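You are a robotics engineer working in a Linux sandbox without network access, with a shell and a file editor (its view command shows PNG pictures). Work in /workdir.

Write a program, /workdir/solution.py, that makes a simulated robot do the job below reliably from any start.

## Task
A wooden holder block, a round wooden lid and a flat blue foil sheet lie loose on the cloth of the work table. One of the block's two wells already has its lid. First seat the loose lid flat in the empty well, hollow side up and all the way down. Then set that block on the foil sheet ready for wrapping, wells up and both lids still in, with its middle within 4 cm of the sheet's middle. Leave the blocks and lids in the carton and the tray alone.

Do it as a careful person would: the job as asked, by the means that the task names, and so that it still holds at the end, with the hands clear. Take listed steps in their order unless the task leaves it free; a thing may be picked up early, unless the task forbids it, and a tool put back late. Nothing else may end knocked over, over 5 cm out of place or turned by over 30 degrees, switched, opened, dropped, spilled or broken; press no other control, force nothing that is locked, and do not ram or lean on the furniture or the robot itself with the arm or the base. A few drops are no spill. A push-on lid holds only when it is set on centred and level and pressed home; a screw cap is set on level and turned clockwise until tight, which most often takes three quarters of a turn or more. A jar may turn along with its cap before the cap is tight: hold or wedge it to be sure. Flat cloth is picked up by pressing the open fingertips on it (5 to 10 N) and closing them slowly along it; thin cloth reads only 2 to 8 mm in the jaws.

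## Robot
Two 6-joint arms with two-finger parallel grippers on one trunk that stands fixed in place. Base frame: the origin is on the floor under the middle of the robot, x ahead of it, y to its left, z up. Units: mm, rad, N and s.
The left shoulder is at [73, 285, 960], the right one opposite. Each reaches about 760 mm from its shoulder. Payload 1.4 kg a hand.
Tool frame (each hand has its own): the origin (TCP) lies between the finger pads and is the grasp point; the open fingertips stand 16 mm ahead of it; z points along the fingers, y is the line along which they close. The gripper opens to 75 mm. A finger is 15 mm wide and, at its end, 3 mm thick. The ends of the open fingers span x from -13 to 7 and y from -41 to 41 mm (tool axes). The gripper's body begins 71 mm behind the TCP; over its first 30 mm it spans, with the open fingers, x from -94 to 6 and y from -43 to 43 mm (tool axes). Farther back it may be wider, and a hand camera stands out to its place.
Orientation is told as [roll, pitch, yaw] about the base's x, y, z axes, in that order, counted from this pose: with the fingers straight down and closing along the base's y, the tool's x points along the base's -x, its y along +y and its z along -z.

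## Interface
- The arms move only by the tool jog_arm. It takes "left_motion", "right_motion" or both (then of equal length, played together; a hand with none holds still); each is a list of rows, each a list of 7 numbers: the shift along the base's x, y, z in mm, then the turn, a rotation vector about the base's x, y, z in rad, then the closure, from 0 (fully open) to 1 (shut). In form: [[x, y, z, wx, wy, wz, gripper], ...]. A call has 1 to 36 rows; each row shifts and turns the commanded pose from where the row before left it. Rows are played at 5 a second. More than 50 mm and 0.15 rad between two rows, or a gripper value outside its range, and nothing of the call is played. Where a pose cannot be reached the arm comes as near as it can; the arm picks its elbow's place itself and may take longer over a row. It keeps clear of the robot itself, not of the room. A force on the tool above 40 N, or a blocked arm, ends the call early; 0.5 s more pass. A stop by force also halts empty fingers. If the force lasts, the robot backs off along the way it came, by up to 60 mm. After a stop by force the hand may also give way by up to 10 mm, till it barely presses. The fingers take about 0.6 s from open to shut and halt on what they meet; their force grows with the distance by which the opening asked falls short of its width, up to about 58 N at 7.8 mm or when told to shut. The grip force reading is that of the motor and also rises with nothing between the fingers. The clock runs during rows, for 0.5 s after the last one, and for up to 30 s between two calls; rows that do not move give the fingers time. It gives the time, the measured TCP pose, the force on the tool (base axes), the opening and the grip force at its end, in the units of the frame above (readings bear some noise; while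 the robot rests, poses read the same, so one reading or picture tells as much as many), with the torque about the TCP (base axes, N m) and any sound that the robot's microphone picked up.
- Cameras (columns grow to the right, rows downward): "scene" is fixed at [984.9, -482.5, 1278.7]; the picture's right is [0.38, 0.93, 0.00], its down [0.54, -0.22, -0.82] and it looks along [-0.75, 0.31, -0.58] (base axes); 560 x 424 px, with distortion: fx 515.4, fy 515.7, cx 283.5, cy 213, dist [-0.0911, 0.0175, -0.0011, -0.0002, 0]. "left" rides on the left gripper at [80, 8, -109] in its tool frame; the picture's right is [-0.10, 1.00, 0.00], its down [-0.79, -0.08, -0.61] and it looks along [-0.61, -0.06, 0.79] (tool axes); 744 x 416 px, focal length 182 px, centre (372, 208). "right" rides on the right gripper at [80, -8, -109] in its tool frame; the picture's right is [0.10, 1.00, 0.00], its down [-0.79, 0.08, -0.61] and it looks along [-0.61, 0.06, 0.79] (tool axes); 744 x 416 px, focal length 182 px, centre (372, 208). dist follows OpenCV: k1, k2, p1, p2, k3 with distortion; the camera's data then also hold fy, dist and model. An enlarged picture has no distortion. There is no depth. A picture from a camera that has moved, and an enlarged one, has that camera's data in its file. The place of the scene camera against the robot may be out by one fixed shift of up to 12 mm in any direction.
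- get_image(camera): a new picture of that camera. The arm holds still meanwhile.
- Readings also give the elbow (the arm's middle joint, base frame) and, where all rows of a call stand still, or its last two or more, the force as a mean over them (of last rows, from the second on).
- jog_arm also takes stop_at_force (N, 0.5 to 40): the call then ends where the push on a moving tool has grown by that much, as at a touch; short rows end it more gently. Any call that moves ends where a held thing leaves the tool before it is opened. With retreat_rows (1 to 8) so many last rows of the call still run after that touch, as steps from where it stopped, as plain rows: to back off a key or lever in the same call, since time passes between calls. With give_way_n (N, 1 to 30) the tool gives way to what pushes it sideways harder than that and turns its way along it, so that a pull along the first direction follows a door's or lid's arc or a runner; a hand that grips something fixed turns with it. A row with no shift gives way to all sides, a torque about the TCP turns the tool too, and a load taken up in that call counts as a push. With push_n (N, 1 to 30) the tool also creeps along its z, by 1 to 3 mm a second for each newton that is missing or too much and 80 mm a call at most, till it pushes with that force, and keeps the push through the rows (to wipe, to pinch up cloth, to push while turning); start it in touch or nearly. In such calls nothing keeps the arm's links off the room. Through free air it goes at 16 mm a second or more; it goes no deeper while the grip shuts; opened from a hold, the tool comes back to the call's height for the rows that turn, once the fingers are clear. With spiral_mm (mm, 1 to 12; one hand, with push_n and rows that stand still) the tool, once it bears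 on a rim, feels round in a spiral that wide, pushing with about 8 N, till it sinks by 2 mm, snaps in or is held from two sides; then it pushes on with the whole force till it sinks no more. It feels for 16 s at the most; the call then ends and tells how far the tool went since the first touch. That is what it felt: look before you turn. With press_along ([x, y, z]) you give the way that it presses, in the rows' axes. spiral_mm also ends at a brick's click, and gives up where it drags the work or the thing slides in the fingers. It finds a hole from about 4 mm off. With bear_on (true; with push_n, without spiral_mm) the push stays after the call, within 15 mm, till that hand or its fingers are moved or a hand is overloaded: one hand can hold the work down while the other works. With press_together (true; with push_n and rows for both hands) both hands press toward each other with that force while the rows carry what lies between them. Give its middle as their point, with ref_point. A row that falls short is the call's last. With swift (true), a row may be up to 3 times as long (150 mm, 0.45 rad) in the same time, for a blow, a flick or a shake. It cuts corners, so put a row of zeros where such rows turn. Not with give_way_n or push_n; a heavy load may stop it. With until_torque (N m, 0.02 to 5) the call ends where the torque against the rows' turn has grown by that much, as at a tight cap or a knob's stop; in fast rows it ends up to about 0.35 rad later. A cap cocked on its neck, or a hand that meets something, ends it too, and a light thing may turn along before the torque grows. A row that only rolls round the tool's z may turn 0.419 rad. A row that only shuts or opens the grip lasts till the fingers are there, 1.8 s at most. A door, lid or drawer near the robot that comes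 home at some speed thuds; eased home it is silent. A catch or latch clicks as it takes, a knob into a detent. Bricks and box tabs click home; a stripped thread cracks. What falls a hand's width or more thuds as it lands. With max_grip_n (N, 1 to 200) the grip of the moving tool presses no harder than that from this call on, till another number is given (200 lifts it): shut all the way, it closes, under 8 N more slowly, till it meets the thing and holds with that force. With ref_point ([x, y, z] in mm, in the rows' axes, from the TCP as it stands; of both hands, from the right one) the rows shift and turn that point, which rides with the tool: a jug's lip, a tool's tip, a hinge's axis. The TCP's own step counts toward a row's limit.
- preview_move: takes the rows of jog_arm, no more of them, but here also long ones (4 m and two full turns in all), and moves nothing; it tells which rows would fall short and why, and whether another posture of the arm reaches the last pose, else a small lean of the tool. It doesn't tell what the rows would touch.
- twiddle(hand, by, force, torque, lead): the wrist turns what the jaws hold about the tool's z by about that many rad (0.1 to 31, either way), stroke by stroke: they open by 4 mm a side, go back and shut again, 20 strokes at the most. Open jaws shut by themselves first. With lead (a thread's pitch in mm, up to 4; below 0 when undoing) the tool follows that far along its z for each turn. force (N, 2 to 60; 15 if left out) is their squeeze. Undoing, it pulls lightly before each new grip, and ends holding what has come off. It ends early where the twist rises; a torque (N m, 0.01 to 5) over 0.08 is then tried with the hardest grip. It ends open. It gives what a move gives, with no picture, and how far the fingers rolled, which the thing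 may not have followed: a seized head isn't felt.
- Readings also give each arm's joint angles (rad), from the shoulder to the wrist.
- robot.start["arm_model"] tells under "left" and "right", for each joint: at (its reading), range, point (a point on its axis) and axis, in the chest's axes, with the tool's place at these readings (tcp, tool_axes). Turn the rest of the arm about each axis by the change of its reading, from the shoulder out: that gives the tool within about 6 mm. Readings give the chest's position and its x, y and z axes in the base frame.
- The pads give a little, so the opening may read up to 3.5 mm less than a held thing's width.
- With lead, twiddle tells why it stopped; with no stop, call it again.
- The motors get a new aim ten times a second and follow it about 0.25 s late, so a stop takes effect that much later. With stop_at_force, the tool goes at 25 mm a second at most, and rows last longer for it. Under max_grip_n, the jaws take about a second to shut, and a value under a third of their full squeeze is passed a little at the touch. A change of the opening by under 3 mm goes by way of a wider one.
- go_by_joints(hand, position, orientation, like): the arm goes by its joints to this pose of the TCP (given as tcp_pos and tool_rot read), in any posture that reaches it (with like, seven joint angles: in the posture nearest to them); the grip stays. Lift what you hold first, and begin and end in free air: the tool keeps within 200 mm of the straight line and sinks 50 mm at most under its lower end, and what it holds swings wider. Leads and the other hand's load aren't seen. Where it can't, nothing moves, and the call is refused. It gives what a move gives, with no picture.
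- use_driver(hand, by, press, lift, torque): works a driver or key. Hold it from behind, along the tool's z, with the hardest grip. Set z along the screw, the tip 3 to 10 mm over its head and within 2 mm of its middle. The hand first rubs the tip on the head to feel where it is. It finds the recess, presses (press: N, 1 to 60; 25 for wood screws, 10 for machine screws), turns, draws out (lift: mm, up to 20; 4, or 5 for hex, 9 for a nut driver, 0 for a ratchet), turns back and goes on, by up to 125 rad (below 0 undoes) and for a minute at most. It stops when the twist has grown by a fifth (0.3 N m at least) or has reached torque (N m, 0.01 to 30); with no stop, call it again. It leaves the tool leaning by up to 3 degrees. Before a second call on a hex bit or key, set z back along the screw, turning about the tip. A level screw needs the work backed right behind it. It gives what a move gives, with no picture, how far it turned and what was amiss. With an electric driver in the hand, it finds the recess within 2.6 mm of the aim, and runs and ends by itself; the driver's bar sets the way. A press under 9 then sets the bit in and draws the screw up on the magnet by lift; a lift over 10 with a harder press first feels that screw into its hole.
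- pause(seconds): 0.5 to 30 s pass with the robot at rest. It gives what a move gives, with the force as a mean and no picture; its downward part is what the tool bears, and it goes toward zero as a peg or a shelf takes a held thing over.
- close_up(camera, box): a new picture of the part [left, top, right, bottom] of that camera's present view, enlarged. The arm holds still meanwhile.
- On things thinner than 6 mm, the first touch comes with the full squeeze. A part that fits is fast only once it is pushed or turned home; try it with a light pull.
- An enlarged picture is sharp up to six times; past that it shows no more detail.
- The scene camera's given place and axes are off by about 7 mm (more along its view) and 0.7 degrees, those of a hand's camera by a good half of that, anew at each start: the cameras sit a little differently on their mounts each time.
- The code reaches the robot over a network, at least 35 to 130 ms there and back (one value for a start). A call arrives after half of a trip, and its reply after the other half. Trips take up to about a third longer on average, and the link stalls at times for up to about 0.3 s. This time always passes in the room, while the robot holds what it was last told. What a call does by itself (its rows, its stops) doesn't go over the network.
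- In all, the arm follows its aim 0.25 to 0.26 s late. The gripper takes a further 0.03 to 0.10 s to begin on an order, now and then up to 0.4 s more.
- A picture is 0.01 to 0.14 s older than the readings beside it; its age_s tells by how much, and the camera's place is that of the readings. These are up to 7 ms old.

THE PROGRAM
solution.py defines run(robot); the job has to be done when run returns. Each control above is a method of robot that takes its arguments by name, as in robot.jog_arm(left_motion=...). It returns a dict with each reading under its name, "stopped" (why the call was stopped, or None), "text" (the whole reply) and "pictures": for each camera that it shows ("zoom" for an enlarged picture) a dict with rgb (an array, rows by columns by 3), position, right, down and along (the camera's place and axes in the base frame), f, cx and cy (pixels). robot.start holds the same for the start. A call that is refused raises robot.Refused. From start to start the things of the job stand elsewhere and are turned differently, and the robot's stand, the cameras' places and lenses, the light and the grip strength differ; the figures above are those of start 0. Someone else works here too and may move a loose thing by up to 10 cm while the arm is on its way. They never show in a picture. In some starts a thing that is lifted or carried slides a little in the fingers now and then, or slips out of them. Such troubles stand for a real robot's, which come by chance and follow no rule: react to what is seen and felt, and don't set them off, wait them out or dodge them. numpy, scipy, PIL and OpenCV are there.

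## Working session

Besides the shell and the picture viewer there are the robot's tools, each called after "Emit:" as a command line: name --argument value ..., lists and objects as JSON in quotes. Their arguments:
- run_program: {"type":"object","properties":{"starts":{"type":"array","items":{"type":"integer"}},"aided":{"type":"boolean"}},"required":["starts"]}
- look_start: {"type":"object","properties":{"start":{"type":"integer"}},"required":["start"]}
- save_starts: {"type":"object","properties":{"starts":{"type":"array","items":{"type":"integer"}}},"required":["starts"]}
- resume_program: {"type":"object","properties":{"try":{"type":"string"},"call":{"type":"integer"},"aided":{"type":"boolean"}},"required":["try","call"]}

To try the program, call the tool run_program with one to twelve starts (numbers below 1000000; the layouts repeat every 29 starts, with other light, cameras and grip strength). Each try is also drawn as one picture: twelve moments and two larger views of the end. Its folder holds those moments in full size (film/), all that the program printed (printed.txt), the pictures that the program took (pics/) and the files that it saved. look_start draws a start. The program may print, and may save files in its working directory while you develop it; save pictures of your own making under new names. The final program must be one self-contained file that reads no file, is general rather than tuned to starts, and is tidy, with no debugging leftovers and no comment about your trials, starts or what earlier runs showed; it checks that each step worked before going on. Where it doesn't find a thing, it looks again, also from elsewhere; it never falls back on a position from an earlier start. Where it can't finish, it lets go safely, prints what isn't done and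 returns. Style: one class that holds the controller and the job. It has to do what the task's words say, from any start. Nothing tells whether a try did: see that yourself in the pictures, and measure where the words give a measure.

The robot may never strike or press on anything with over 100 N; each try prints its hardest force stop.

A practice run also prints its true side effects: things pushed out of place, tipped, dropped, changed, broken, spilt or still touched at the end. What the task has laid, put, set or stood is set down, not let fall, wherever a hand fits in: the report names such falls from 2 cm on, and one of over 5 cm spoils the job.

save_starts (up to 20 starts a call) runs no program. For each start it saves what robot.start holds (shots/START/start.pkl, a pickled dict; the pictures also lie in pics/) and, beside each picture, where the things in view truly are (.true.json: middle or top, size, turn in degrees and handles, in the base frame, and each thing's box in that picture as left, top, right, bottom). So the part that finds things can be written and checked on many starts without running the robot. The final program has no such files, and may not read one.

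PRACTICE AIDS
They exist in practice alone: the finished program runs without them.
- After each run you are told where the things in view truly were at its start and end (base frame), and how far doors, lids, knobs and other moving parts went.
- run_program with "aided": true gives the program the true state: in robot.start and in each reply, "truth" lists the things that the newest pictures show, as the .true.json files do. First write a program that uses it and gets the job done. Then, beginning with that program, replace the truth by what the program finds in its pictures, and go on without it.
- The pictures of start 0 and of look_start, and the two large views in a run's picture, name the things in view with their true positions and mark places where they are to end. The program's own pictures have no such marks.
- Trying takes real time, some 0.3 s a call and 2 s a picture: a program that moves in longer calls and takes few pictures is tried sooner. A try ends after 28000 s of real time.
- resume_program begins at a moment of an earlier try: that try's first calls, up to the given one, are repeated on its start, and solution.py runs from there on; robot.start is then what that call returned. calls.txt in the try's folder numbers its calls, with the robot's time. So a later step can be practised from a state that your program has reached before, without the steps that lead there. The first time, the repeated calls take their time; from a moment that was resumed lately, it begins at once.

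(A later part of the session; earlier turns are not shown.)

View /workdir/dev/m.png

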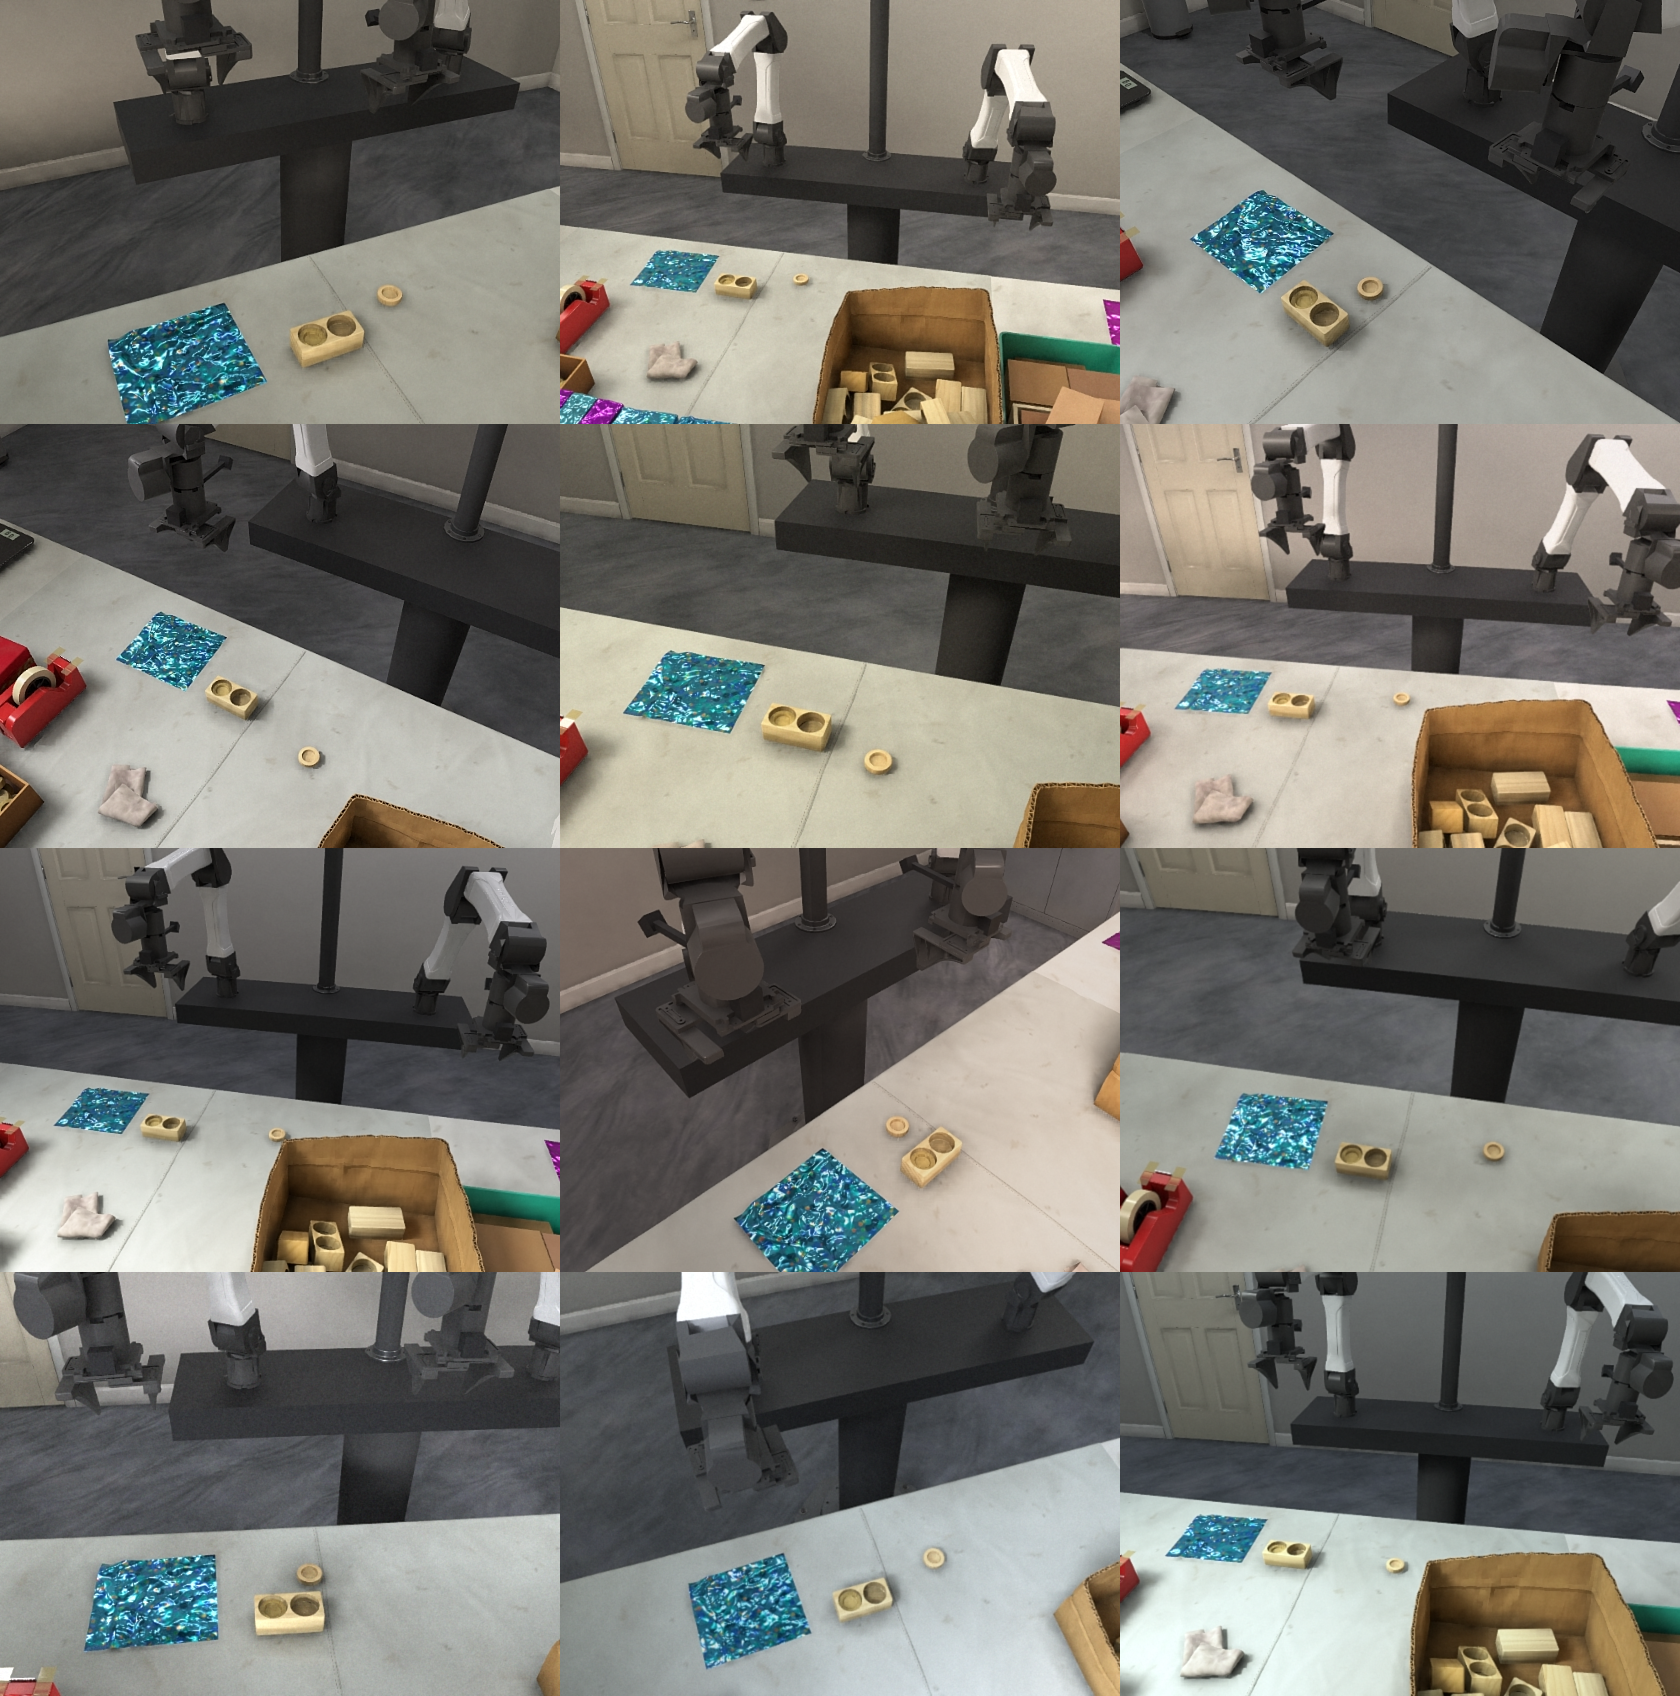

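```bash
cd /workdir; cat > solution.py <<'E'
import numpy as np, pickle, os, cv2
from scipy.spatial.transform import Rotation as Rot
R0=np.diag([-1.,1,-1])
def run(robot):
    print(os.getcwd(), os.listdir('.'), os.path.exists('/workdir/dev'))
    s=robot.start
    print(s.get('truth'))
    log=[]
    def keep(r):
        log.append(r); print(r['text']); print('---'); return r
    keep(robot.close_up(camera='scene',box=[345,260,435,330]))
    keep(robot.close_up(camera='scene',box=[282,303,372,373]))
    p=np.array(s['right_tcp_pos'])
    tgt=np.array([500,-135,790.])
    n=8
    rv=(Rot.from_euler('xyz',[0,-0.25,0.35])*Rot.from_euler('xyz',s['right_tool_rot']).inv()).as_rotvec()
    rows=[[*((tgt-p)/n),*(rv/n),0.0]]*n
    keep(robot.jog_arm(left_motion=[[0,40,5,0,0,0,0]]*7))
    print(robot.preview_move(right_motion=rows))
    keep(robot.jog_arm(right_motion=rows))
    keep(robot.get_image(camera='right'))
    keep(robot.close_up(camera='right',box=[272,108,472,308]))
    keep(robot.get_image(camera='scene'))
    keep(robot.close_up(camera='scene',box=[300,160,480,320]))
    keep(robot.jog_arm(right_motion=[[10,-25,0,0,0,-0.05,1.0]]*4))
    keep(robot.get_image(camera='right'))
    keep(robot.close_up(camera='right',box=[272,108,472,308]))
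    keep(robot.close_up(camera='scene',box=[230,210,410,370]))
    pickle.dump(log,open('log.pkl','wb'))
E
```

```text
(no output)
```

Emit:
run_program --starts '[0]' --aided true

```text
start 0: the program ran to its end; ended at 6 s after 13 calls; force stops 0; side effects: none; picture: runs/003_start0/film.png
truly, at the start (base frame, mm): round wooden lid middle [518.0, -120.0, 725.0], turned -68.0 degrees; block top [565.0, -229.0, 735.0], turned -90.0 degrees; wooden holder block middle [565.0, -250.0, 736.0], turned -90.0 degrees; foil wrapping sheet middle [515.0, -440.0, 721.0], its own corners [[430.0, -355.0, 720.0], [441.0, -531.0, 722.0], [599.0, -525.0, 720.0], [590.0, -346.0, 720.0]], 100% lying open; round wooden lid middle [565.0, -272.0, 740.0], turned -90.0 degrees
truly, at the end (base frame, mm): round wooden lid middle [518.0, -120.0, 725.0], turned -68.0 degrees; block top [565.0, -229.0, 735.0], turned -90.0 degrees; wooden holder block middle [565.0, -250.0, 736.0], turned -90.0 degrees; foil wrapping sheet middle [515.0, -440.0, 721.0], its own corners [[430.0, -355.0, 720.0], [441.0, -531.0, 722.0], [599.0, -525.0, 720.0], [590.0, -346.0, 720.0]], 100% lying open; round wooden lid middle [565.0, -272.0, 740.0], turned -90.0 degrees; dusting rag middle [824.0, -294.0, 727.0], its own corners [[794.0, -341.0, 730.0], [771.0, -331.0, 722.0], [814.0, -273.0, 731.0], [801.0, -249.0, 721.0]], 32% lying open; tape strip middle [686.0, -535.0, 786.0], turned -91.0 degrees; tape strip middle [685.0, -586.0, 786.0], turned -91.0 degrees; tape roll middle [760.0, -562.0, 782.0], turned to 0.0 degrees (shut 0.0, open 360.0); tape dispenser middle [766.0, -562.0, 756.0], turned -91.0 degrees
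truly, parts that move: tape roll turns from 0 (shut) to 360 (open) degrees: 0 at the start, 0 to 0 on the way, 0 at the end
t_top_z': [720.0, 731.0]}, {'name': 'block', 'top': [565.0, -229.0, 735.0], 'size': [39.0, 39.0], 'yaw': -90.0}, {'name': 'wooden holder block', 'centre': [565.0, -250.0, 736.0], 'size': [92.0, 45.0, 33.0], 'yaw': -90.0, 'tilt': 0, 'foot_top_z': [720.0, 753.0]}, {'name': 'foil wrapping sheet', 'centre': [515.0, -440.0, 721.0], 'corners': [[599.0, -525.0, 720.0], [590.0, -346.0, 720.0], [430.0, -355.0, 720.0], [441.0, -531.0, 722.0]], 'top_z': 727.0, 'own_corners': [[430.0, -355.0, 720.0], [441.0, -531.0, 722.0], [599.0, -525.0, 720.0], [590.0, -346.0, 720.0]], 'lies_open': 1.0}, {'name': 'round wooden lid', 'centre': [565.0, -272.0, 740.0], 'size': [38.0, 38.0, 11.0], 'yaw': -90.0, 'tilt': 0, 'foot_top_z': [735.0, 746.0]}], 'pictures': {}}
time: 4.2
left_tcp_pos: [275.1, 289.8, 961.6]
left_tool_rot: [0.007, -0.012, 0.0]
left_force: [2.5, 0.2, 1.2]
left_torque: [0.06, -0.02, 0.02]
left_gripper_width: 75.0
left_finger_force: 0.1
left_joint angles: [0.044, -0.056, 0.0, 1.951, 1.236, 1.578, 0.044]
left_elbow: [64.9, 300.0, 1224.0]
right_tcp_pos: [498.8, -138.7, 793.1]
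right_tool_rot: [0.002, -0.255, 0.347]
right_force: [-9.5, -2.7, 0.9]
right_torque: [0.07, -0.03, -0.02]
right_gripper_width: 75.0
right_finger_force: 0.0
right_joint angles: [0.353, 0.843, 0.0, 1.368, 0.674, 1.571, 0.005]
right_elbow: [263.9, -225.1, 1136.0]
right joints allow a turn about the tool's z of: [2.094, -2.094]
chest position: [-0.1, 0.2, 960.1]
chest axes: [[1.0, 0.0, 0.0], [0.0, 1.0, 0.0], [0.0, 0.0, 1.0]]
---
taken
---
2.08 times; it has an f, cx and cy of its own
---
taken
---
2.58 times; it has an f, cx and cy of its own
---
time: 5.8
left_tcp_pos: [275.0, 289.7, 961.6]
left_tool_rot: [0.007, -0.012, 0.0]
left_force: [3.1, -1.3, 0.8]
left_torque: [0.06, -0.05, 0.05]
left_gripper_width: 75.0
left_finger_force: 0.1
left_joint angles: [0.045, -0.056, 0.0, 1.951, 1.236, 1.578, 0.044]
left_elbow: [64.9, 300.0, 1224.0]
right_tcp_pos: [540.6, -233.8, 793.2]
right_tool_rot: [-0.003, -0.26, 0.15]
right_force: [-6.6, -0.5, 0.2]
right_torque: [-0.02, -0.04, -0.04]
right_gripper_width: 0.0
right_finger_force: 44.6
right_joint angles: [0.138, 0.909, 0.0, 1.246, 0.726, 1.571, -0.012]
right_elbow: [286.2, -268.9, 1122.0]
right joints allow a turn about the tool's z of: [2.094, -2.094]
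chest position: [-0.1, 0.2, 960.1]
chest axes: [[1.0, 0.0, 0.0], [0.0, 1.0, 0.0], [0.0, 0.0, 1.0]]
---
taken
---
2.08 times; it has an f, cx and cy of its own
---
2.59 times; it has an f, cx and cy of its own
---
```

```bash
cd /workdir; ls -R runs/003_start0 | head -60; cat runs/003_start0/calls.txt; head -c 3500 runs/003_start0/printed.txt; for f in runs/003_start0/pics/*zoom.json; do echo; cat $f; done; file runs/003_start0/pics/*.png
```

```text
runs/003_start0:
calls.txt
film
film.png
log.pkl
pics
printed.txt
solution.py

runs/003_start0/film:
00_0s.png
01_0s.png
02_0s.png
03_4s.png
04_4s.png
05_4s.png
06_4s.png
07_4s.png
08_4s.png
09_6s.png
10_6s.png
11_6s.png

runs/003_start0/pics:
000_left.json
000_left.png
000_right.json
000_right.png
000_scene.json
000_scene.png
001_zoom.json
001_zoom.png
002_zoom.json
002_zoom.png
006_right.json
006_right.png
007_zoom.json
007_zoom.png
008_scene.json
008_scene.png
009_zoom.json
009_zoom.png
011_right.json
011_right.png
012_zoom.json
012_zoom.png
013_zoom.json
013_zoom.png
1 0.1 s close_up
2 0.1 s close_up
3 2.1 s jog_arm
4 2.1 s preview_move
5 4.2 s jog_arm
6 4.3 s get_image
7 4.4 s close_up
8 4.4 s get_image
9 4.5 s close_up
10 5.8 s jog_arm
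11 5.8 s get_image
12 5.9 s close_up
13 6.0 s close_up
/workdir/runs/003_start0 ['.link', 'solution.py', 'printed.txt', 'pics'] True
[{'name': 'round wooden lid', 'centre': [518.0, -120.0, 725.0], 'size': [38.0, 38.0, 11.0], 'yaw': -68.0, 'tilt': 0, 'foot_top_z': [720.0, 731.0]}, {'name': 'block', 'top': [565.0, -229.0, 735.0], 'size': [39.0, 39.0], 'yaw': -90.0}, {'name': 'wooden holder block', 'centre': [565.0, -250.0, 736.0], 'size': [92.0, 45.0, 33.0], 'yaw': -90.0, 'tilt': 0, 'foot_top_z': [720.0, 753.0]}, {'name': 'foil wrapping sheet', 'centre': [515.0, -440.0, 721.0], 'corners': [[599.0, -525.0, 720.0], [590.0, -346.0, 720.0], [430.0, -355.0, 720.0], [441.0, -531.0, 722.0]], 'top_z': 727.0, 'own_corners': [[430.0, -355.0, 720.0], [441.0, -531.0, 722.0], [599.0, -525.0, 720.0], [590.0, -346.0, 720.0]], 'lies_open': 1.0}, {'name': 'round wooden lid', 'centre': [565.0, -272.0, 740.0], 'size': [38.0, 38.0, 11.0], 'yaw': -90.0, 'tilt': 0, 'foot_top_z': [735.0, 746.0]}]
5.88 times; it has an f, cx and cy of its own
---
5.86 times; it has an f, cx and cy of its own
---
time: 2.1
left_tcp_pos: [275.2, 289.5, 961.7]
left_tool_rot: [0.007, -0.012, -0.002]
left_force: [3.2, -0.4, 0.4]
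left_torque: [0.05, -0.08, 0.07]
left_gripper_width: 75.0
left_finger_force: 0.0
left_joint angles: [0.045, -0.056, 0.0, 1.951, 1.236, 1.578, 0.044]
left_elbow: [64.9, 300.0, 1224.0]
right_tcp_pos: [307.4, -346.8, 1025.7]
right_tool_rot: [0.005, -0.01, 0.01]
right_force: [0.1, 0.3, -0.2]
right_torque: [0.02, 0.01, 0.03]
right_gripper_width: 75.0
right_finger_force: 0.1
right_joint angles: [-0.161, 0.093, 0.0, 1.545, 1.496, 1.564, -0.173]
right_elbow: [103.9, -307.0, 1223.0]
left joints allow a turn about the tool's z of: [2.269, -2.094]
chest position: [-0.1, 0.2, 960.1]
chest axes: [[1.0, 0.0, 0.0], [0.0, 1.0, 0.0], [0.0, 0.0, 1.0]]
---
{'stopped': None, 'text': 'every row is in reach', 'every row is in reach': '', 'truth': [{'name': 'round wooden lid', 'centre': [518.0, -120.0, 725.0], 'size': [38.0, 38.0, 11.0], 'yaw': -68.0, 'tilt': 0, 'foot_top_z': [720.0, 731.0]}, {'name': 'block', 'top': [565.0, -229.0, 735.0], 'size': [39.0, 39.0], 'yaw': -90.0}, {'name': 'wooden holder block', 'centre': [565.0, -250.0, 736.0], 'size': [92.0, 45.0, 33.0], 'yaw': -90.0, 'tilt': 0, 'foot_top_z': [720.0, 753.0]}, {'name': 'foil wrapping sheet', 'centre': [515.0, -440.0, 721.0], 'corners': [[599.0, -525.0, 720.0], [590.0, -346.0, 720.0], [430.0, -355.0, 720.0], [441.0, -531.0, 722.0]], 'top_z': 727.0, 'own_corners': [[430.0, -355.0, 720.0], [441.0, -531.0, 722.0], [599.0, -525.0, 720.0], [590.0, -346.0, 720.0]], 'lies_open': 1.0}, {'name': 'round wooden lid', 'centre': [565.0, -272.0, 740.0], 'size': [38.0, 38.0, 11.0], 'yaw': -90.0, 'tilt': 0, 'foot_top_z': [735.0, 746.0]}], 'pictures': {}}
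time: 4.2
left_tcp_pos: [275.1, 289.8, 961.6]
left_tool_rot: [0.007, -0.012, 0.0]
left_force: [2.5, 0.2, 1.2]
left_torque: [0.06, -0.02, 0.02]
left_gripper_width: 75.0
left_finger_force: 0.1
left_joint angles: [0.044, -0.056, 0.0, 1.951, 1.236, 1.578, 0.044]
left_elbow: [64.9, 300.0, 1224.0]
right_tcp_pos: [498.8, -138.7, 793.1]
right_tool_rot: [0.002, -0.255, 0.347]
right_force: [-9.5, -2.7, 0.9]
right_torque: [0.07, -0.03, -0.02]
right_gripper_width: 75.0
right_finger_force: 0.0
right_joint angles: [0.353, 0.843, 0.0, 1.368, 0.674, 1.571, 0.005]
right_elbow: [263.9, -225.1, 1136.0]
right joints allow a turn about the tool's z of: [2.094, -2.094]
chest position: [-0.1, 0.2, 960.1]
chest axes: [[1.0, 0.0, 0.0], [0.0, 1.0, 0.0], [0.0, 0.0,
{"position": [984.9, -482.5, 1278.7], "right": [0.3787, 0.9255, 0.0], "down": [0.5355, -0.2191, -0.8156], "along": [-0.7549, 0.3089, -0.5786], "f": 3029.6, "cx": -352.6, "cy": -276.9, "age_s": 0.05}
{"position": [984.9, -482.5, 1278.7], "right": [0.3787, 0.9255, 0.0], "down": [0.5355, -0.2191, -0.8156], "along": [-0.7549, 0.3089, -0.5786], "f": 3018.9, "cx": 21.9, "cy": -528.6, "age_s": 0.033}
{"position": [402.5, -180.8, 879.3], "right": [-0.4288, 0.9031, -0.0223], "down": [0.5443, 0.2779, 0.7915], "along": [0.721, 0.3272, -0.6108], "f": 378.4, "cx": 372.0, "cy": 208.0, "age_s": 0.036}
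{"position": [984.9, -482.5, 1278.7], "right": [0.3787, 0.9255, 0.0], "down": [0.5355, -0.2191, -0.8156], "along": [-0.7549, 0.3089, -0.5786], "f": 1331.3, "cx": 0.2, "cy": 138.4, "age_s": 0.034}
{"position": [437.3, -256.5, 878.6], "right": [-0.2419, 0.97, -0.0268], "down": [0.5849, 0.1678, 0.7935], "along": [0.7742, 0.1762, -0.6079], "f": 378.4, "cx": 372.0, "cy": 208.0, "age_s": 0.049}
{"position": [984.9, -482.5, 1278.7], "right": [0.3787, 0.9255, 0.0], "down": [0.5355, -0.2191, -0.8156], "along": [-0.7549, 0.3089, -0.5786], "f": 1334.1, "cx": 183.7, "cy": 7.5, "age_s": 0.03}bash: file: command not found
```

```bash
cd /workdir; cat > dev/tile.py <<'E'
import sys,cv2,numpy as np
out=sys.argv[1]; n=int(sys.argv[2]); ims=[cv2.imread(f) for f in sys.argv[3:]]
h=max(i.shape[0] for i in ims); w=max(i.shape[1] for i in ims)
ims=[cv2.copyMakeBorder(i,0,h-i.shape[0],0,w-i.shape[1],0) for i in ims]
while len(ims)%n: ims.append(np.zeros_like(ims[0]))
cv2.imwrite(out,np.vstack([np.hstack(ims[i:i+n]) for i in range(0,len(ims),n)]))
E
cd runs/003_start0/pics; python3 /workdir/dev/tile.py /workdir/dev/m.png 2 001_zoom.png 002_zoom.png 006_right.png 007_zoom.png 011_right.png 012_zoom.png 009_zoom.png 013_zoom.png
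```

```text
(no output)
```

View /workdir/dev/m.png

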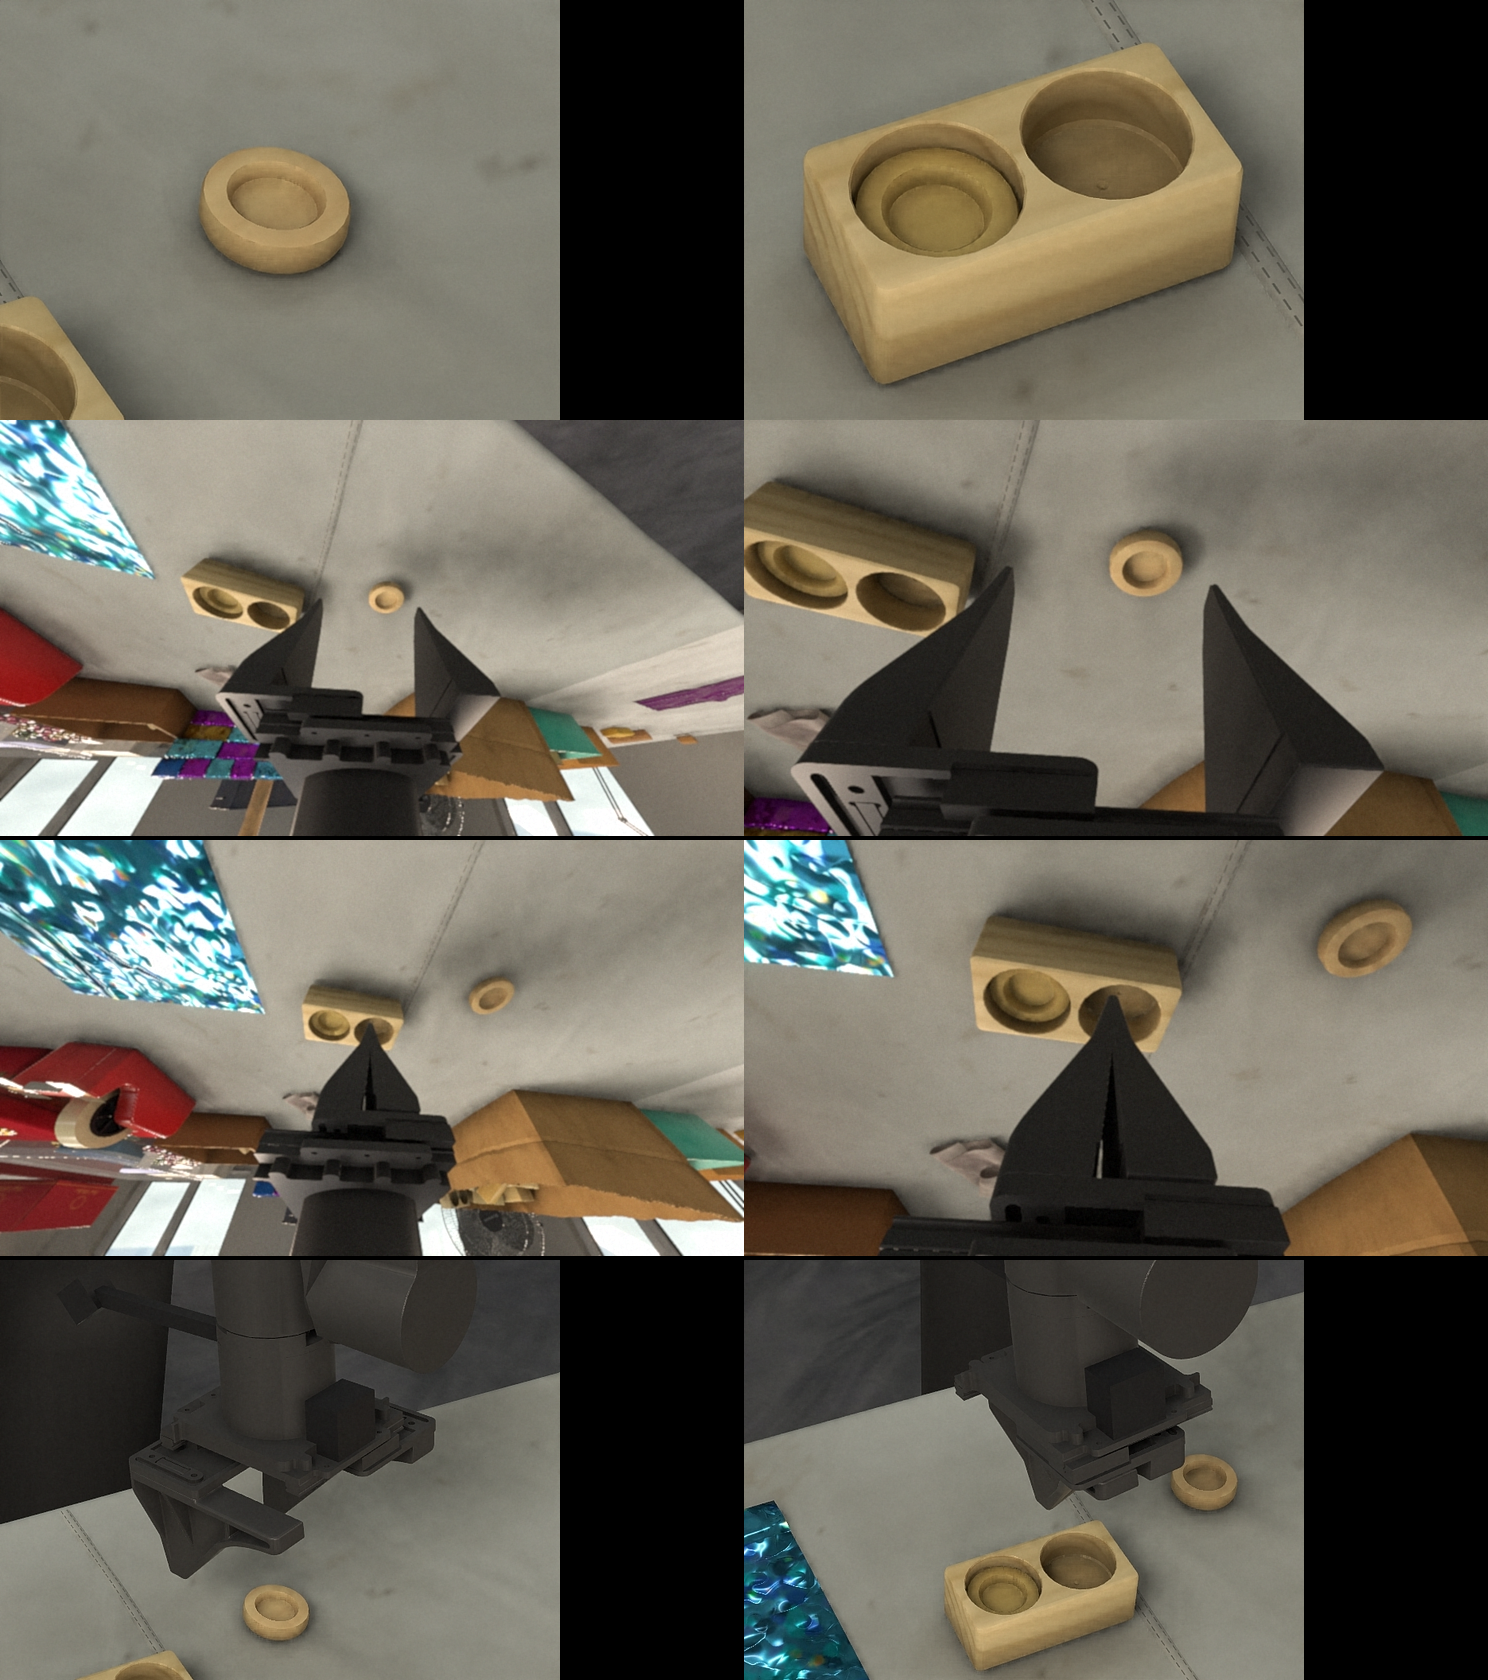

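```bash
cd /workdir; cat > dev/base.py <<'E'
import numpy as np, pickle, os, cv2
from scipy.spatial.transform import Rotation as Rot
R0=np.diag([-1.,1,-1])
def ori(yaw,tilt): return Rot.from_euler('xyz',[0,-tilt,yaw]).as_matrix()@R0
def proj(c,P):
    d=np.asarray(P,float)-c['position']; z=d@c['along']; x=d@c['right']/z; y=d@c['down']/z
    if 'dist' in c:
        k1,k2,p1,p2,k3=c['dist']; r=x*x+y*y; g=1+k1*r+k2*r*r
        x,y=x*g+2*p1*x*y+p2*(r+2*x*x),y*g+p1*(r+2*y*y)+2*p2*x*y
    return np.stack([c['cx']+c['f']*x,c['cy']+c.get('fy',c['f'])*y],-1)
class B:
    def __init__(s,robot):
        s.r=robot; s.last=robot.start; s.log=[('start',robot.start,None)]
        s.cmd={h:s.pose(h) for h in('left','right')}
        T=robot.start.get('truth',[])
        s.lid=[np.array(t['centre']) for t in T if t['name']=='round wooden lid' and t['centre'][2]<730 and t['centre'][1]<150][0]
        s.blk=[np.array(t['centre']) for t in T if t['name']=='wooden holder block' and t['centre'][2]<738][0]
    def pose(s,h='right'):
        return np.array(s.last[h+'_tcp_pos']),Rot.from_euler('xyz',s.last[h+'_tool_rot']).as_matrix()@R0
    def go(s,p,R=None,g=0.,h='right',n=None,tag='go',still=0,**k):
        p0,Ra=s.cmd[h]; R=Ra if R is None else R; p=np.array(p,float)
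        rv=Rot.from_matrix(R@Ra.T).as_rotvec()
        n=n or int(max(np.linalg.norm(p-p0)/35,np.linalg.norm(rv)/.12))+1
        r=s.r.jog_arm(**{h+'_motion':[[*((p-p0)/n),*(rv/n),g]]*n+[[0]*6+[g]]*still},**k)
        s.cmd[h]=(p,R); s.last=r; s.log.append((tag,r,s.cmd[h]))
        if r['stopped']: print('stopped',r['stopped'])
        return r
    def cam(s,h='right'):
        p,R=s.pose(h); sg=1 if h=='right' else -1
        return dict(position=p+R@[80,-8*sg,-109],right=R@[.1*sg,.995,0],down=R@[-.79,.08*sg,-.61],along=R@[-.61,.06*sg,.79],f=s.r.start['pictures'][h]['f'],cx=372,cy=208)
    def zoom(s,cam,P,k,tag):
        c=s.cam(cam) if cam!='scene' else s.r.start['pictures']['scene']
        W,H=(560,424) if cam=='scene' else (744,416)
        u,v=proj(c,P); w,h=W/k/2,H/k/2
        u=np.clip(u,w,W-w); v=np.clip(v,h,H-h)
        r=s.r.close_up(camera=cam,box=[float(x) for x in(u-w,v-h,u+w,v+h)])
        s.log.append((tag,r,s.last)); return r['pictures']['zoom']
    def img(s,cam,tag):
        r=s.r.get_image(camera=cam); s.log.append((tag,r,s.last)); return r['pictures'][cam]
    def save(s): pickle.dump(s.log,open('log.pkl','wb'))
E
cat > solution.py <<'E'
import sys; sys.path.insert(0,'/workdir/dev')
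from base import *
def run(robot):
    b=B(robot)
    b.zoom('scene',b.blk,6,'sblk'); b.zoom('scene',b.lid,6,'slid')
    b.go([280,330,960],h='left')
    w=b.blk+[0,21,0]; yaw=np.arctan2(w[1]+300,w[0]-60)
    p=np.array([w[0]+15,w[1],790.])
    b.go(p+[0,0,30],ori(yaw,.3)); b.go(p)
    for i in range(3): b.go(p,tag='zero')
    for ax in range(3):
        d=np.eye(3)[ax]
        for i,sg in enumerate([1]*8+[-1]*14+[1]*6):
            p=p+d*sg; b.go(p,tag='step')
            if i%2: b.zoom('right',b.blk,2.6,'hblk')
    b.save()
E
```

```text
(no output)
```

Emit:
run_program --starts '[0,1]' --aided true

```text
start 0: the program ran to its end; ended at 74 s after 134 calls; force stops 0; side effects: none; picture: runs/004_start0/film.png
truly, at the start (base frame, mm): round wooden lid middle [518.0, -120.0, 725.0], turned -68.0 degrees; block top [565.0, -229.0, 735.0], turned -90.0 degrees; wooden holder block middle [565.0, -250.0, 736.0], turned -90.0 degrees; foil wrapping sheet middle [515.0, -440.0, 721.0], its own corners [[430.0, -355.0, 720.0], [441.0, -531.0, 722.0], [599.0, -525.0, 720.0], [590.0, -346.0, 720.0]], 100% lying open; round wooden lid middle [565.0, -272.0, 740.0], turned -90.0 degrees
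truly, at the end (base frame, mm): round wooden lid middle [518.0, -120.0, 725.0], turned -68.0 degrees; block top [565.0, -229.0, 735.0], turned -90.0 degrees; wooden holder block middle [565.0, -250.0, 736.0], turned -90.0 degrees; foil wrapping sheet middle [515.0, -440.0, 721.0], its own corners [[430.0, -355.0, 720.0], [441.0, -531.0, 722.0], [599.0, -525.0, 720.0], [590.0, -346.0, 720.0]], 100% lying open; round wooden lid middle [565.0, -272.0, 740.0], turned -90.0 degrees; dusting rag middle [824.0, -294.0, 727.0], its own corners [[794.0, -341.0, 730.0], [771.0, -331.0, 722.0], [814.0, -273.0, 731.0], [801.0, -249.0, 721.0]], 32% lying open; tape strip middle [686.0, -535.0, 786.0], turned -91.0 degrees; tape roll middle [760.0, -562.0, 782.0], turned to 0.0 degrees (shut 0.0, open 360.0); tape dispenser middle [766.0, -562.0, 756.0], turned -91.0 degrees
truly, parts that move: tape roll turns from 0 (shut) to 360 (open) degrees: 0 at the start, 0 to 0 on the way, 0 at the end

start 1: the program ran to its end; ended at 72 s after 134 calls; force stops 0; side effects: none; picture: runs/004_start1/film.png
truly, at the start (base frame, mm): round wooden lid middle [444.0, -108.0, 725.0], turned 3.0 degrees; block top [515.0, -229.0, 735.0], turned -90.0 degrees; wooden holder block middle [515.0, -250.0, 736.0], turned -90.0 degrees; foil wrapping sheet middle [465.0, -440.0, 721.0], its own corners [[380.0, -355.0, 720.0], [391.0, -531.0, 722.0], [549.0, -525.0, 720.0], [540.0, -346.0, 720.0]], 100% lying open; long unfinished wooden box middle [695.0, 450.0, 749.0], turned -90.0 degrees; round wooden lid middle [515.0, -272.0, 740.0], turned -90.0 degrees; wooden holder block middle [685.0, 225.0, 741.0], turned -82.0 degrees; foil wrapping sheet middle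 [460.0, 700.0, 721.0], its own corners [[388.0, 795.0, 721.0], [374.0, 616.0, 720.0], [534.0, 605.0, 720.0], [545.0, 783.0, 721.0]], 100% lying open; square unfinished wooden box middle [778.0, 408.0, 806.0], turned -90.0 degrees; low unfinished wooden box middle [774.0, 508.0, 806.0], turned -90.0 degrees; wooden holder block middle [783.0, 311.0, 741.0], turned -178.0 degrees; wooden holder block middle [774.0, 265.0, 741.0], turned -179.0 degrees
truly, at the end (base frame, mm): round wooden lid middle [444.0, -108.0, 725.0], turned 3.0 degrees; block top [515.0, -229.0, 735.0], turned -90.0 degrees; wooden holder block middle [515.0, -250.0, 736.0], turned -90.0 degrees; foil wrapping sheet middle [465.0, -440.0, 721.0], its own corners [[380.0, -355.0, 720.0], [391.0, -531.0, 722.0], [549.0, -525.0, 720.0], [540.0, -346.0, 720.0]], 100% lying open; round wooden lid middle [515.0, -272.0, 740.0], turned -90.0 degrees; dusting rag middle [774.0, -294.0, 727.0], its own corners [[744.0, -341.0, 730.0], [721.0, -330.0, 722.0], [764.0, -273.0, 731.0], [751.0, -249.0, 721.0]], 32% lying open; tape strip middle [636.0, -535.0, 786.0], turned -91.0 degrees; tape strip middle [636.0, -586.0, 786.0], turned -91.0 degrees; tape roll middle [710.0, -561.0, 782.0], turned to 0.0 degrees (shut 0.0, open 360.0); tape dispenser middle [716.0, -562.0, 756.0], turned -91.0 degrees; wooden holder block middle [775.0, 95.0, 770.0], turned -174.0 degrees; round wooden lid middle [898.0, -436.0, 746.0], turned -88.0 degrees; wooden holder block middle [757.0, 143.0, 761.0], turned -167.0 degrees; round wooden lid middle [894.0, -471.0, 740.0], turned -7.0 degrees
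truly, parts that move: tape roll turns from 0 (shut) to 360 (open) degrees: 0 at the start, 0 to 0 on the way, 0 at the end
```

```bash
cd /workdir; python3 -c "import matplotlib; print(matplotlib.__version__)"; cat > dev/a1.py <<'E'
import pickle,numpy as np,sys
np.set_printoptions(precision=1,suppress=True,linewidth=200)
L=pickle.load(open(sys.argv[1]+'/log.pkl','rb'))
for tag,r,c in L:
    if tag in('go','zero','step'):
        print(tag,c[0],np.array(r['right_tcp_pos'])-c[0],r['right_tool_rot'],r['right_force'])
E
python3 dev/a1.py runs/004_start0
```

```text
go [280. 330. 960.] [  27.4 -676.7   65.7] [0.005, -0.01, 0.01] [0.0, 0.2, -0.3]
go [ 580. -229.  820.] [ 3.8 -5.1  2.6] [0.002, -0.316, 0.138] [-14.7, -1.1, -0.3]
go [ 580. -229.  790.] [ 4.9 -1.1  6.3] [0.002, -0.314, 0.139] [-0.4, -0.5, 2.0]
zero [ 580. -229.  790.] [ 4.8 -0.9  6.4] [0.002, -0.314, 0.139] [0.2, -0.8, 1.6]
zero [ 580. -229.  790.] [ 4.8 -0.9  6.3] [0.002, -0.313, 0.139] [0.5, -0.4, 1.2]
zero [ 580. -229.  790.] [ 4.7 -0.8  6.2] [0.002, -0.313, 0.139] [0.4, -1.3, 1.1]
step [ 581. -229.  790.] [ 3.7 -0.8  6.2] [0.002, -0.313, 0.139] [1.5, -0.5, 2.7]
step [ 582. -229.  790.] [ 2.9 -1.9  6. ] [0.002, -0.313, 0.138] [0.3, 0.4, 0.5]
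step [ 583. -229.  790.] [ 1.6 -1.2  5.8] [0.002, -0.313, 0.139] [-4.1, -0.3, 0.2]
step [ 584. -229.  790.] [ 0.6 -1.2  5. ] [0.002, -0.311, 0.139] [-6.6, -1.8, 0.2]
step [ 585. -229.  790.] [ 1.2 -1.3  4. ] [0.002, -0.313, 0.139] [-7.9, -0.3, 0.4]
step [ 586. -229.  790.] [ 0.7 -1.1  3.9] [0.002, -0.313, 0.139] [-7.4, -1.4, 0.3]
step [ 587. -229.  790.] [ 1.6 -1.1  3.9] [0.002, -0.313, 0.138] [-8.6, -1.2, 0.5]
step [ 588. -229.  790.] [ 1.8 -1.6  5.4] [0.002, -0.314, 0.138] [-9.2, -1.9, 0.9]
step [ 587. -229.  790.] [ 3.1 -0.4  5.6] [0.002, -0.314, 0.14] [5.3, 0.8, 1.7]
step [ 586. -229.  790.] [ 1.7 -0.7  3.4] [0.002, -0.307, 0.139] [5.3, 0.3, 0.2]
step [ 585. -229.  790.] [ 0.7 -1.7  0.2] [0.002, -0.3, 0.138] [-3.3, -0.8, -0.8]
step [ 584. -229.  790.] [-3.  -1.  -6.5] [0.001, -0.284, 0.139] [-2.3, -0.2, -0.3]
step [ 583. -229.  790.] [-3.3 -1.2 -6.9] [0.001, -0.283, 0.14] [9.2, 0.4, -1.0]
step [ 582. -229.  790.] [-2.8 -1.4 -7. ] [0.001, -0.281, 0.14] [10.0, 1.1, -0.8]
step [ 581. -229.  790.] [-3.3 -1.5 -8.2] [0.001, -0.281, 0.14] [9.5, -0.4, -2.0]
step [ 580. -229.  790.] [-3.  -1.8 -7.3] [0.001, -0.281, 0.14] [7.9, 0.7, -1.3]
step [ 579. -229.  790.] [-3.6 -1.7 -8.4] [0.001, -0.281, 0.14] [9.2, 1.2, -0.5]
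step [ 578. -229.  790.] [-2.8 -1.5 -7.7] [0.001, -0.281, 0.14] [7.1, 0.9, -1.1]
step [ 577. -229.  790.] [-3.7 -2.1 -7.2] [0.003, -0.281, 0.14] [9.1, 1.1, -0.5]
step [ 576. -229.  790.] [-3.8 -2.  -7.3] [0.001, -0.281, 0.14] [7.9, 0.3, -0.9]
step [ 575. -229.  790.] [-2.8 -2.  -7.4] [0.001, -0.281, 0.14] [6.8, 0.8, -0.7]
step [ 574. -229.  790.] [-3.6 -2.1 -8.6] [0.001, -0.281, 0.14] [8.3, 0.5, -0.5]
step [ 575. -229.  790.] [-4.8 -2.3 -8.8] [0.002, -0.279, 0.14] [-0.4, -0.5, -1.4]
step [ 576. -229.  790.] [-2.2 -1.8 -4.8] [0.002, -0.291, 0.14] [-1.4, -0.4, -0.7]
step [ 577. -229.  790.] [-2.  -1.5 -3.8] [0.002, -0.295, 0.14] [-4.1, -0.5, 0.5]
step [ 578. -229.  790.] [-1.  -0.9 -0.5] [0.002, -0.3, 0.14] [-11.0, -2.7, 0.7]
step [ 579. -229.  790.] [ 1.2 -0.7  4.2] [0.002, -0.311, 0.139] [-6.1, -0.8, -0.5]
step [ 580. -229.  790.] [ 2.  -0.4  5.1] [0.002, -0.312, 0.139] [-2.4, -1.3, -1.5]
step [ 580. -228.  790.] [ 1.8 -1.6  4.9] [0.002, -0.311, 0.139] [-5.3, -2.0, 0.3]
step [ 580. -227.  790.] [ 2.1 -2.1  4.8] [0.002, -0.311, 0.139] [-13.1, -2.2, 1.2]
step [ 580. -226.  790.] [ 3.  -2.1  5. ] [0.002, -0.312, 0.141] [1.8, -0.6, -0.1]
step [ 580. -225.  790.] [ 3.  -2.3  5.1] [0.002, -0.312, 0.141] [1.6, -0.8, 0.7]
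step [ 580. -224.  790.] [ 2.2 -2.1  4.6] [0.004, -0.311, 0.141] [-10.1, -2.5, 0.3]
step [ 580. -223.  790.] [ 2.3 -2.4  4.7] [0.004, -0.312, 0.141] [-3.9, -1.6, 1.2]
step [ 580. -222.  790.] [ 2.  -1.7  4.8] [0.003, -0.311, 0.143] [-7.5, -2.1, 0.0]
step [ 580. -221.  790.] [ 2.  -1.7  4.8] [0.003, -0.311, 0.141] [-3.8, -1.1, 0.3]
step [ 580. -222.  790.] [ 1.9 -0.8  4.6] [0.003, -0.311, 0.141] [-6.4, -1.6, 0.2]
step [ 580. -223.  790.] [ 2.  -0.2  4.5] [0.003, -0.311, 0.141] [-8.4, -1.3, -0.1]
step [ 580. -224.  790.] [ 2.5 -0.6  5.1] [0.004, -0.313, 0.14] [4.6, 1.1, 0.1]
step [ 580. -225.  790.] [2.4 0.2 4.7] [0.004, -0.311, 0.14] [-1.1, 0.8, 0.3]
step [ 580. -226.  790.] [2.3 1.1 4.6] [0.004, -0.311, 0.14] [-1.4, -0.8, 0.5]
step [ 580. -227.  790.] [1.3 1.7 3.4] [0.004, -0.307, 0.139] [3.1, 0.5, 0.0]
step [ 580. -228.  790.] [1.1 2.1 2.9] [0.004, -0.307, 0.138] [-2.0, -0.1, 0.4]
step [ 580. -229.  790.] [1.2 2.9 3.1] [0.004, -0.307, 0.138] [-0.8, 0.1, -0.3]
step [ 580. -230.  790.] [1.3 3.1 2.8] [0.004, -0.307, 0.139] [3.0, 0.5, 0.7]
step [ 580. -231.  790.] [1.3 2.8 2.3] [0.002, -0.306, 0.14] [0.9, 0.6, 0.9]
step [ 580. -232.  790.] [1.  2.5 2.2] [0.002, -0.306, 0.14] [-1.6, -0.1, 0.0]
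step [ 580. -233.  790.] [1.  2.4 2. ] [0.002, -0.304, 0.14] [3.6, 0.8, 0.3]
step [ 580. -234.  790.] [-0.6  1.9  0.2] [0.0, -0.298, 0.14] [4.0, 1.3, 0.1]
step [ 580. -235.  790.] [-0.6  2.9  0.1] [0.0, -0.298, 0.14] [3.1, 0.6, 0.9]
step [ 580. -234.  790.] [-0.7  1.8  0.1] [0.0, -0.298, 0.14] [3.7, 1.3, 1.0]
step [ 580. -233.  790.] [-0.8  1.3  0.2] [0.0, -0.298, 0.14] [1.6, 0.0, 0.5]
step [ 580. -232.  790.] [-0.9  0.7 -0.1] [0.0, -0.298, 0.14] [-2.7, -0.2, -0.1]
step [ 580. -231.  790.] [-1.   0.4 -0.1] [0.0, -0.298, 0.142] [-5.2, -0.7, 0.5]
step [ 580. -230.  790.] [-1.  -0.2 -0.1] [0.0, -0.298, 0.142] [-5.0, -0.8, -0.5]
step [ 580. -229.  790.] [-0.9 -0.7  0.1] [0.0, -0.298, 0.142] [1.1, -0.9, -0.1]
step [ 580. -229.  791.] [-1.  -0.5 -0.8] [0.0, -0.298, 0.143] [-0.9, -0.7, 0.3]
step [ 580. -229.  792.] [-0.8 -0.6 -0.7] [0.0, -0.298, 0.141] [-5.2, -0.3, -0.6]
step [ 580. -229.  793.] [-0.7  0.  -1.5] [0.0, -0.298, 0.143] [-1.5, 0.2, -2.2]
step [ 580. -229.  794.] [-0.2 -0.4 -0.6] [0.0, -0.3, 0.143] [-3.8, -0.1, 0.0]
step [ 580. -229.  795.] [-0.1 -0.9 -0.8] [0.0, -0.3, 0.141] [-4.9, -0.8, -0.3]
step [ 580. -229.  796.] [ 0.1 -1.  -1.6] [0.0, -0.3, 0.141] [-0.3, -0.6, -1.1]
step [ 580. -229.  797.] [-0.9 -1.1 -3.8] [0.0, -0.295, 0.141] [-3.8, -0.3, -0.3]
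step [ 580. -229.  798.] [-0.8 -1.4 -4.5] [0.0, -0.297, 0.141] [1.0, -0.2, -0.1]
step [ 580. -229.  797.] [-0.8 -0.9 -3.6] [0.0, -0.297, 0.141] [-0.8, 0.3, -1.0]
step [ 580. -229.  796.] [-0.9 -0.6 -2.6] [0.0, -0.297, 0.143] [1.3, -0.5, -0.9]
step [ 580. -229.  795.] [-0.9 -1.  -1.9] [0.0, -0.295, 0.142] [-3.5, 0.4, 1.2]
step [ 580. -229.  794.] [-1.1 -0.2 -0.6] [0.0, -0.297, 0.143] [3.0, 0.1, 0.5]
step [ 580. -229.  793.] [-1.2 -0.3  0.2] [0.0, -0.297, 0.143] [-3.1, -0.2, -0.4]
step [ 580. -229.  792.] [-1.  -0.3  1.1] [0.0, -0.297, 0.141] [-1.8, -0.1, 0.6]
step [ 580. -229.  791.] [0.  0.1 1.9] [0.0, -0.3, 0.143] [2.9, 0.6, 0.7]
step [ 580. -229.  790.] [ 0.3 -0.2  2.8] [0.0, -0.302, 0.141] [6.0, 2.2, -0.1]
step [ 580. -229.  789.] [-0.1 -0.4  2.5] [0.0, -0.3, 0.141] [2.7, 1.1, 0.0]
step [ 580. -229.  788.] [ 0.  -0.6  3.3] [0.0, -0.3, 0.141] [0.4, -0.6, 0.6]
step [ 580. -229.  787.] [ 0.4 -0.6  4. ] [0.0, -0.302, 0.141] [-6.8, -0.8, 0.3]
step [ 580. -229.  786.] [ 0.3 -0.8  5.2] [0.0, -0.304, 0.141] [-4.0, -0.6, -0.6]
step [ 580. -229.  785.] [ 0.2 -0.6  5.7] [0.0, -0.302, 0.141] [-7.3, -2.0, 0.6]
step [ 580. -229.  784.] [ 1.8 -0.3  7. ] [0.0, -0.307, 0.141] [-1.0, 0.7, 0.6]
step [ 580. -229.  785.] [ 1.8 -0.6  6.1] [0.0, -0.307, 0.141] [-1.6, -0.2, 1.4]
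step [ 580. -229.  786.] [ 0.9 -0.5  4.3] [0.0, -0.306, 0.141] [2.3, 0.3, 0.0]
step [ 580. -229.  787.] [ 0.9 -0.7  3.2] [0.0, -0.306, 0.141] [0.7, 0.1, 0.8]
step [ 580. -229.  788.] [ 0.8 -0.5  2.4] [0.0, -0.306, 0.141] [4.1, -0.4, 0.2]
step [ 580. -229.  789.] [ 0.  -0.5  1. ] [0.0, -0.302, 0.141] [-1.9, -0.4, -0.4]
step [ 580. -229.  790.] [ 0.1 -0.9  0. ] [0.0, -0.302, 0.141] [-2.0, 0.1, -0.2]Traceback (most recent call last):
  File "<string>", line 1, in <module>
    import matplotlib; print(matplotlib.__version__)
    ^^^^^^^^^^^^^^^^^
ModuleNotFoundError: No module named 'matplotlib'
```

```bash
cd /workdir/runs; ls 004_start1/pics | head -20; python3 /workdir/dev/tile.py /workdir/dev/m.png 2 004_start1/pics/001_zoom.png 004_start1/pics/002_zoom.png 004_start1/pics/011_zoom.png 004_start0/pics/011_zoom.png
```

```text
000_left.json
000_left.png
000_right.json
000_right.png
000_scene.json
000_scene.png
001_zoom.json
001_zoom.png
002_zoom.json
002_zoom.png
012_zoom.json
012_zoom.png
015_zoom.json
015_zoom.png
019_zoom.json
019_zoom.png
022_zoom.json
022_zoom.png
025_zoom.json
025_zoom.png[ WARN:0@0.018] global loadsave.cpp:275 findDecoder imread_('004_start1/pics/011_zoom.png'): can't open/read file: check file path/integrity
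[ WARN:0@0.018] global loadsave.cpp:275 findDecoder imread_('004_start0/pics/011_zoom.png'): can't open/read file: check file path/integrity
Traceback (most recent call last):
  File "/workdir/dev/tile.py", line 3, in <module>
    h=max(i.shape[0] for i in ims); w=max(i.shape[1] for i in ims)
  File "/workdir/dev/tile.py", line 3, in <genexpr>
    h=max(i.shape[0] for i in ims); w=max(i.shape[1] for i in ims)
          ^^^^^^^
AttributeError: 'NoneType' object has no attribute 'shape'
```

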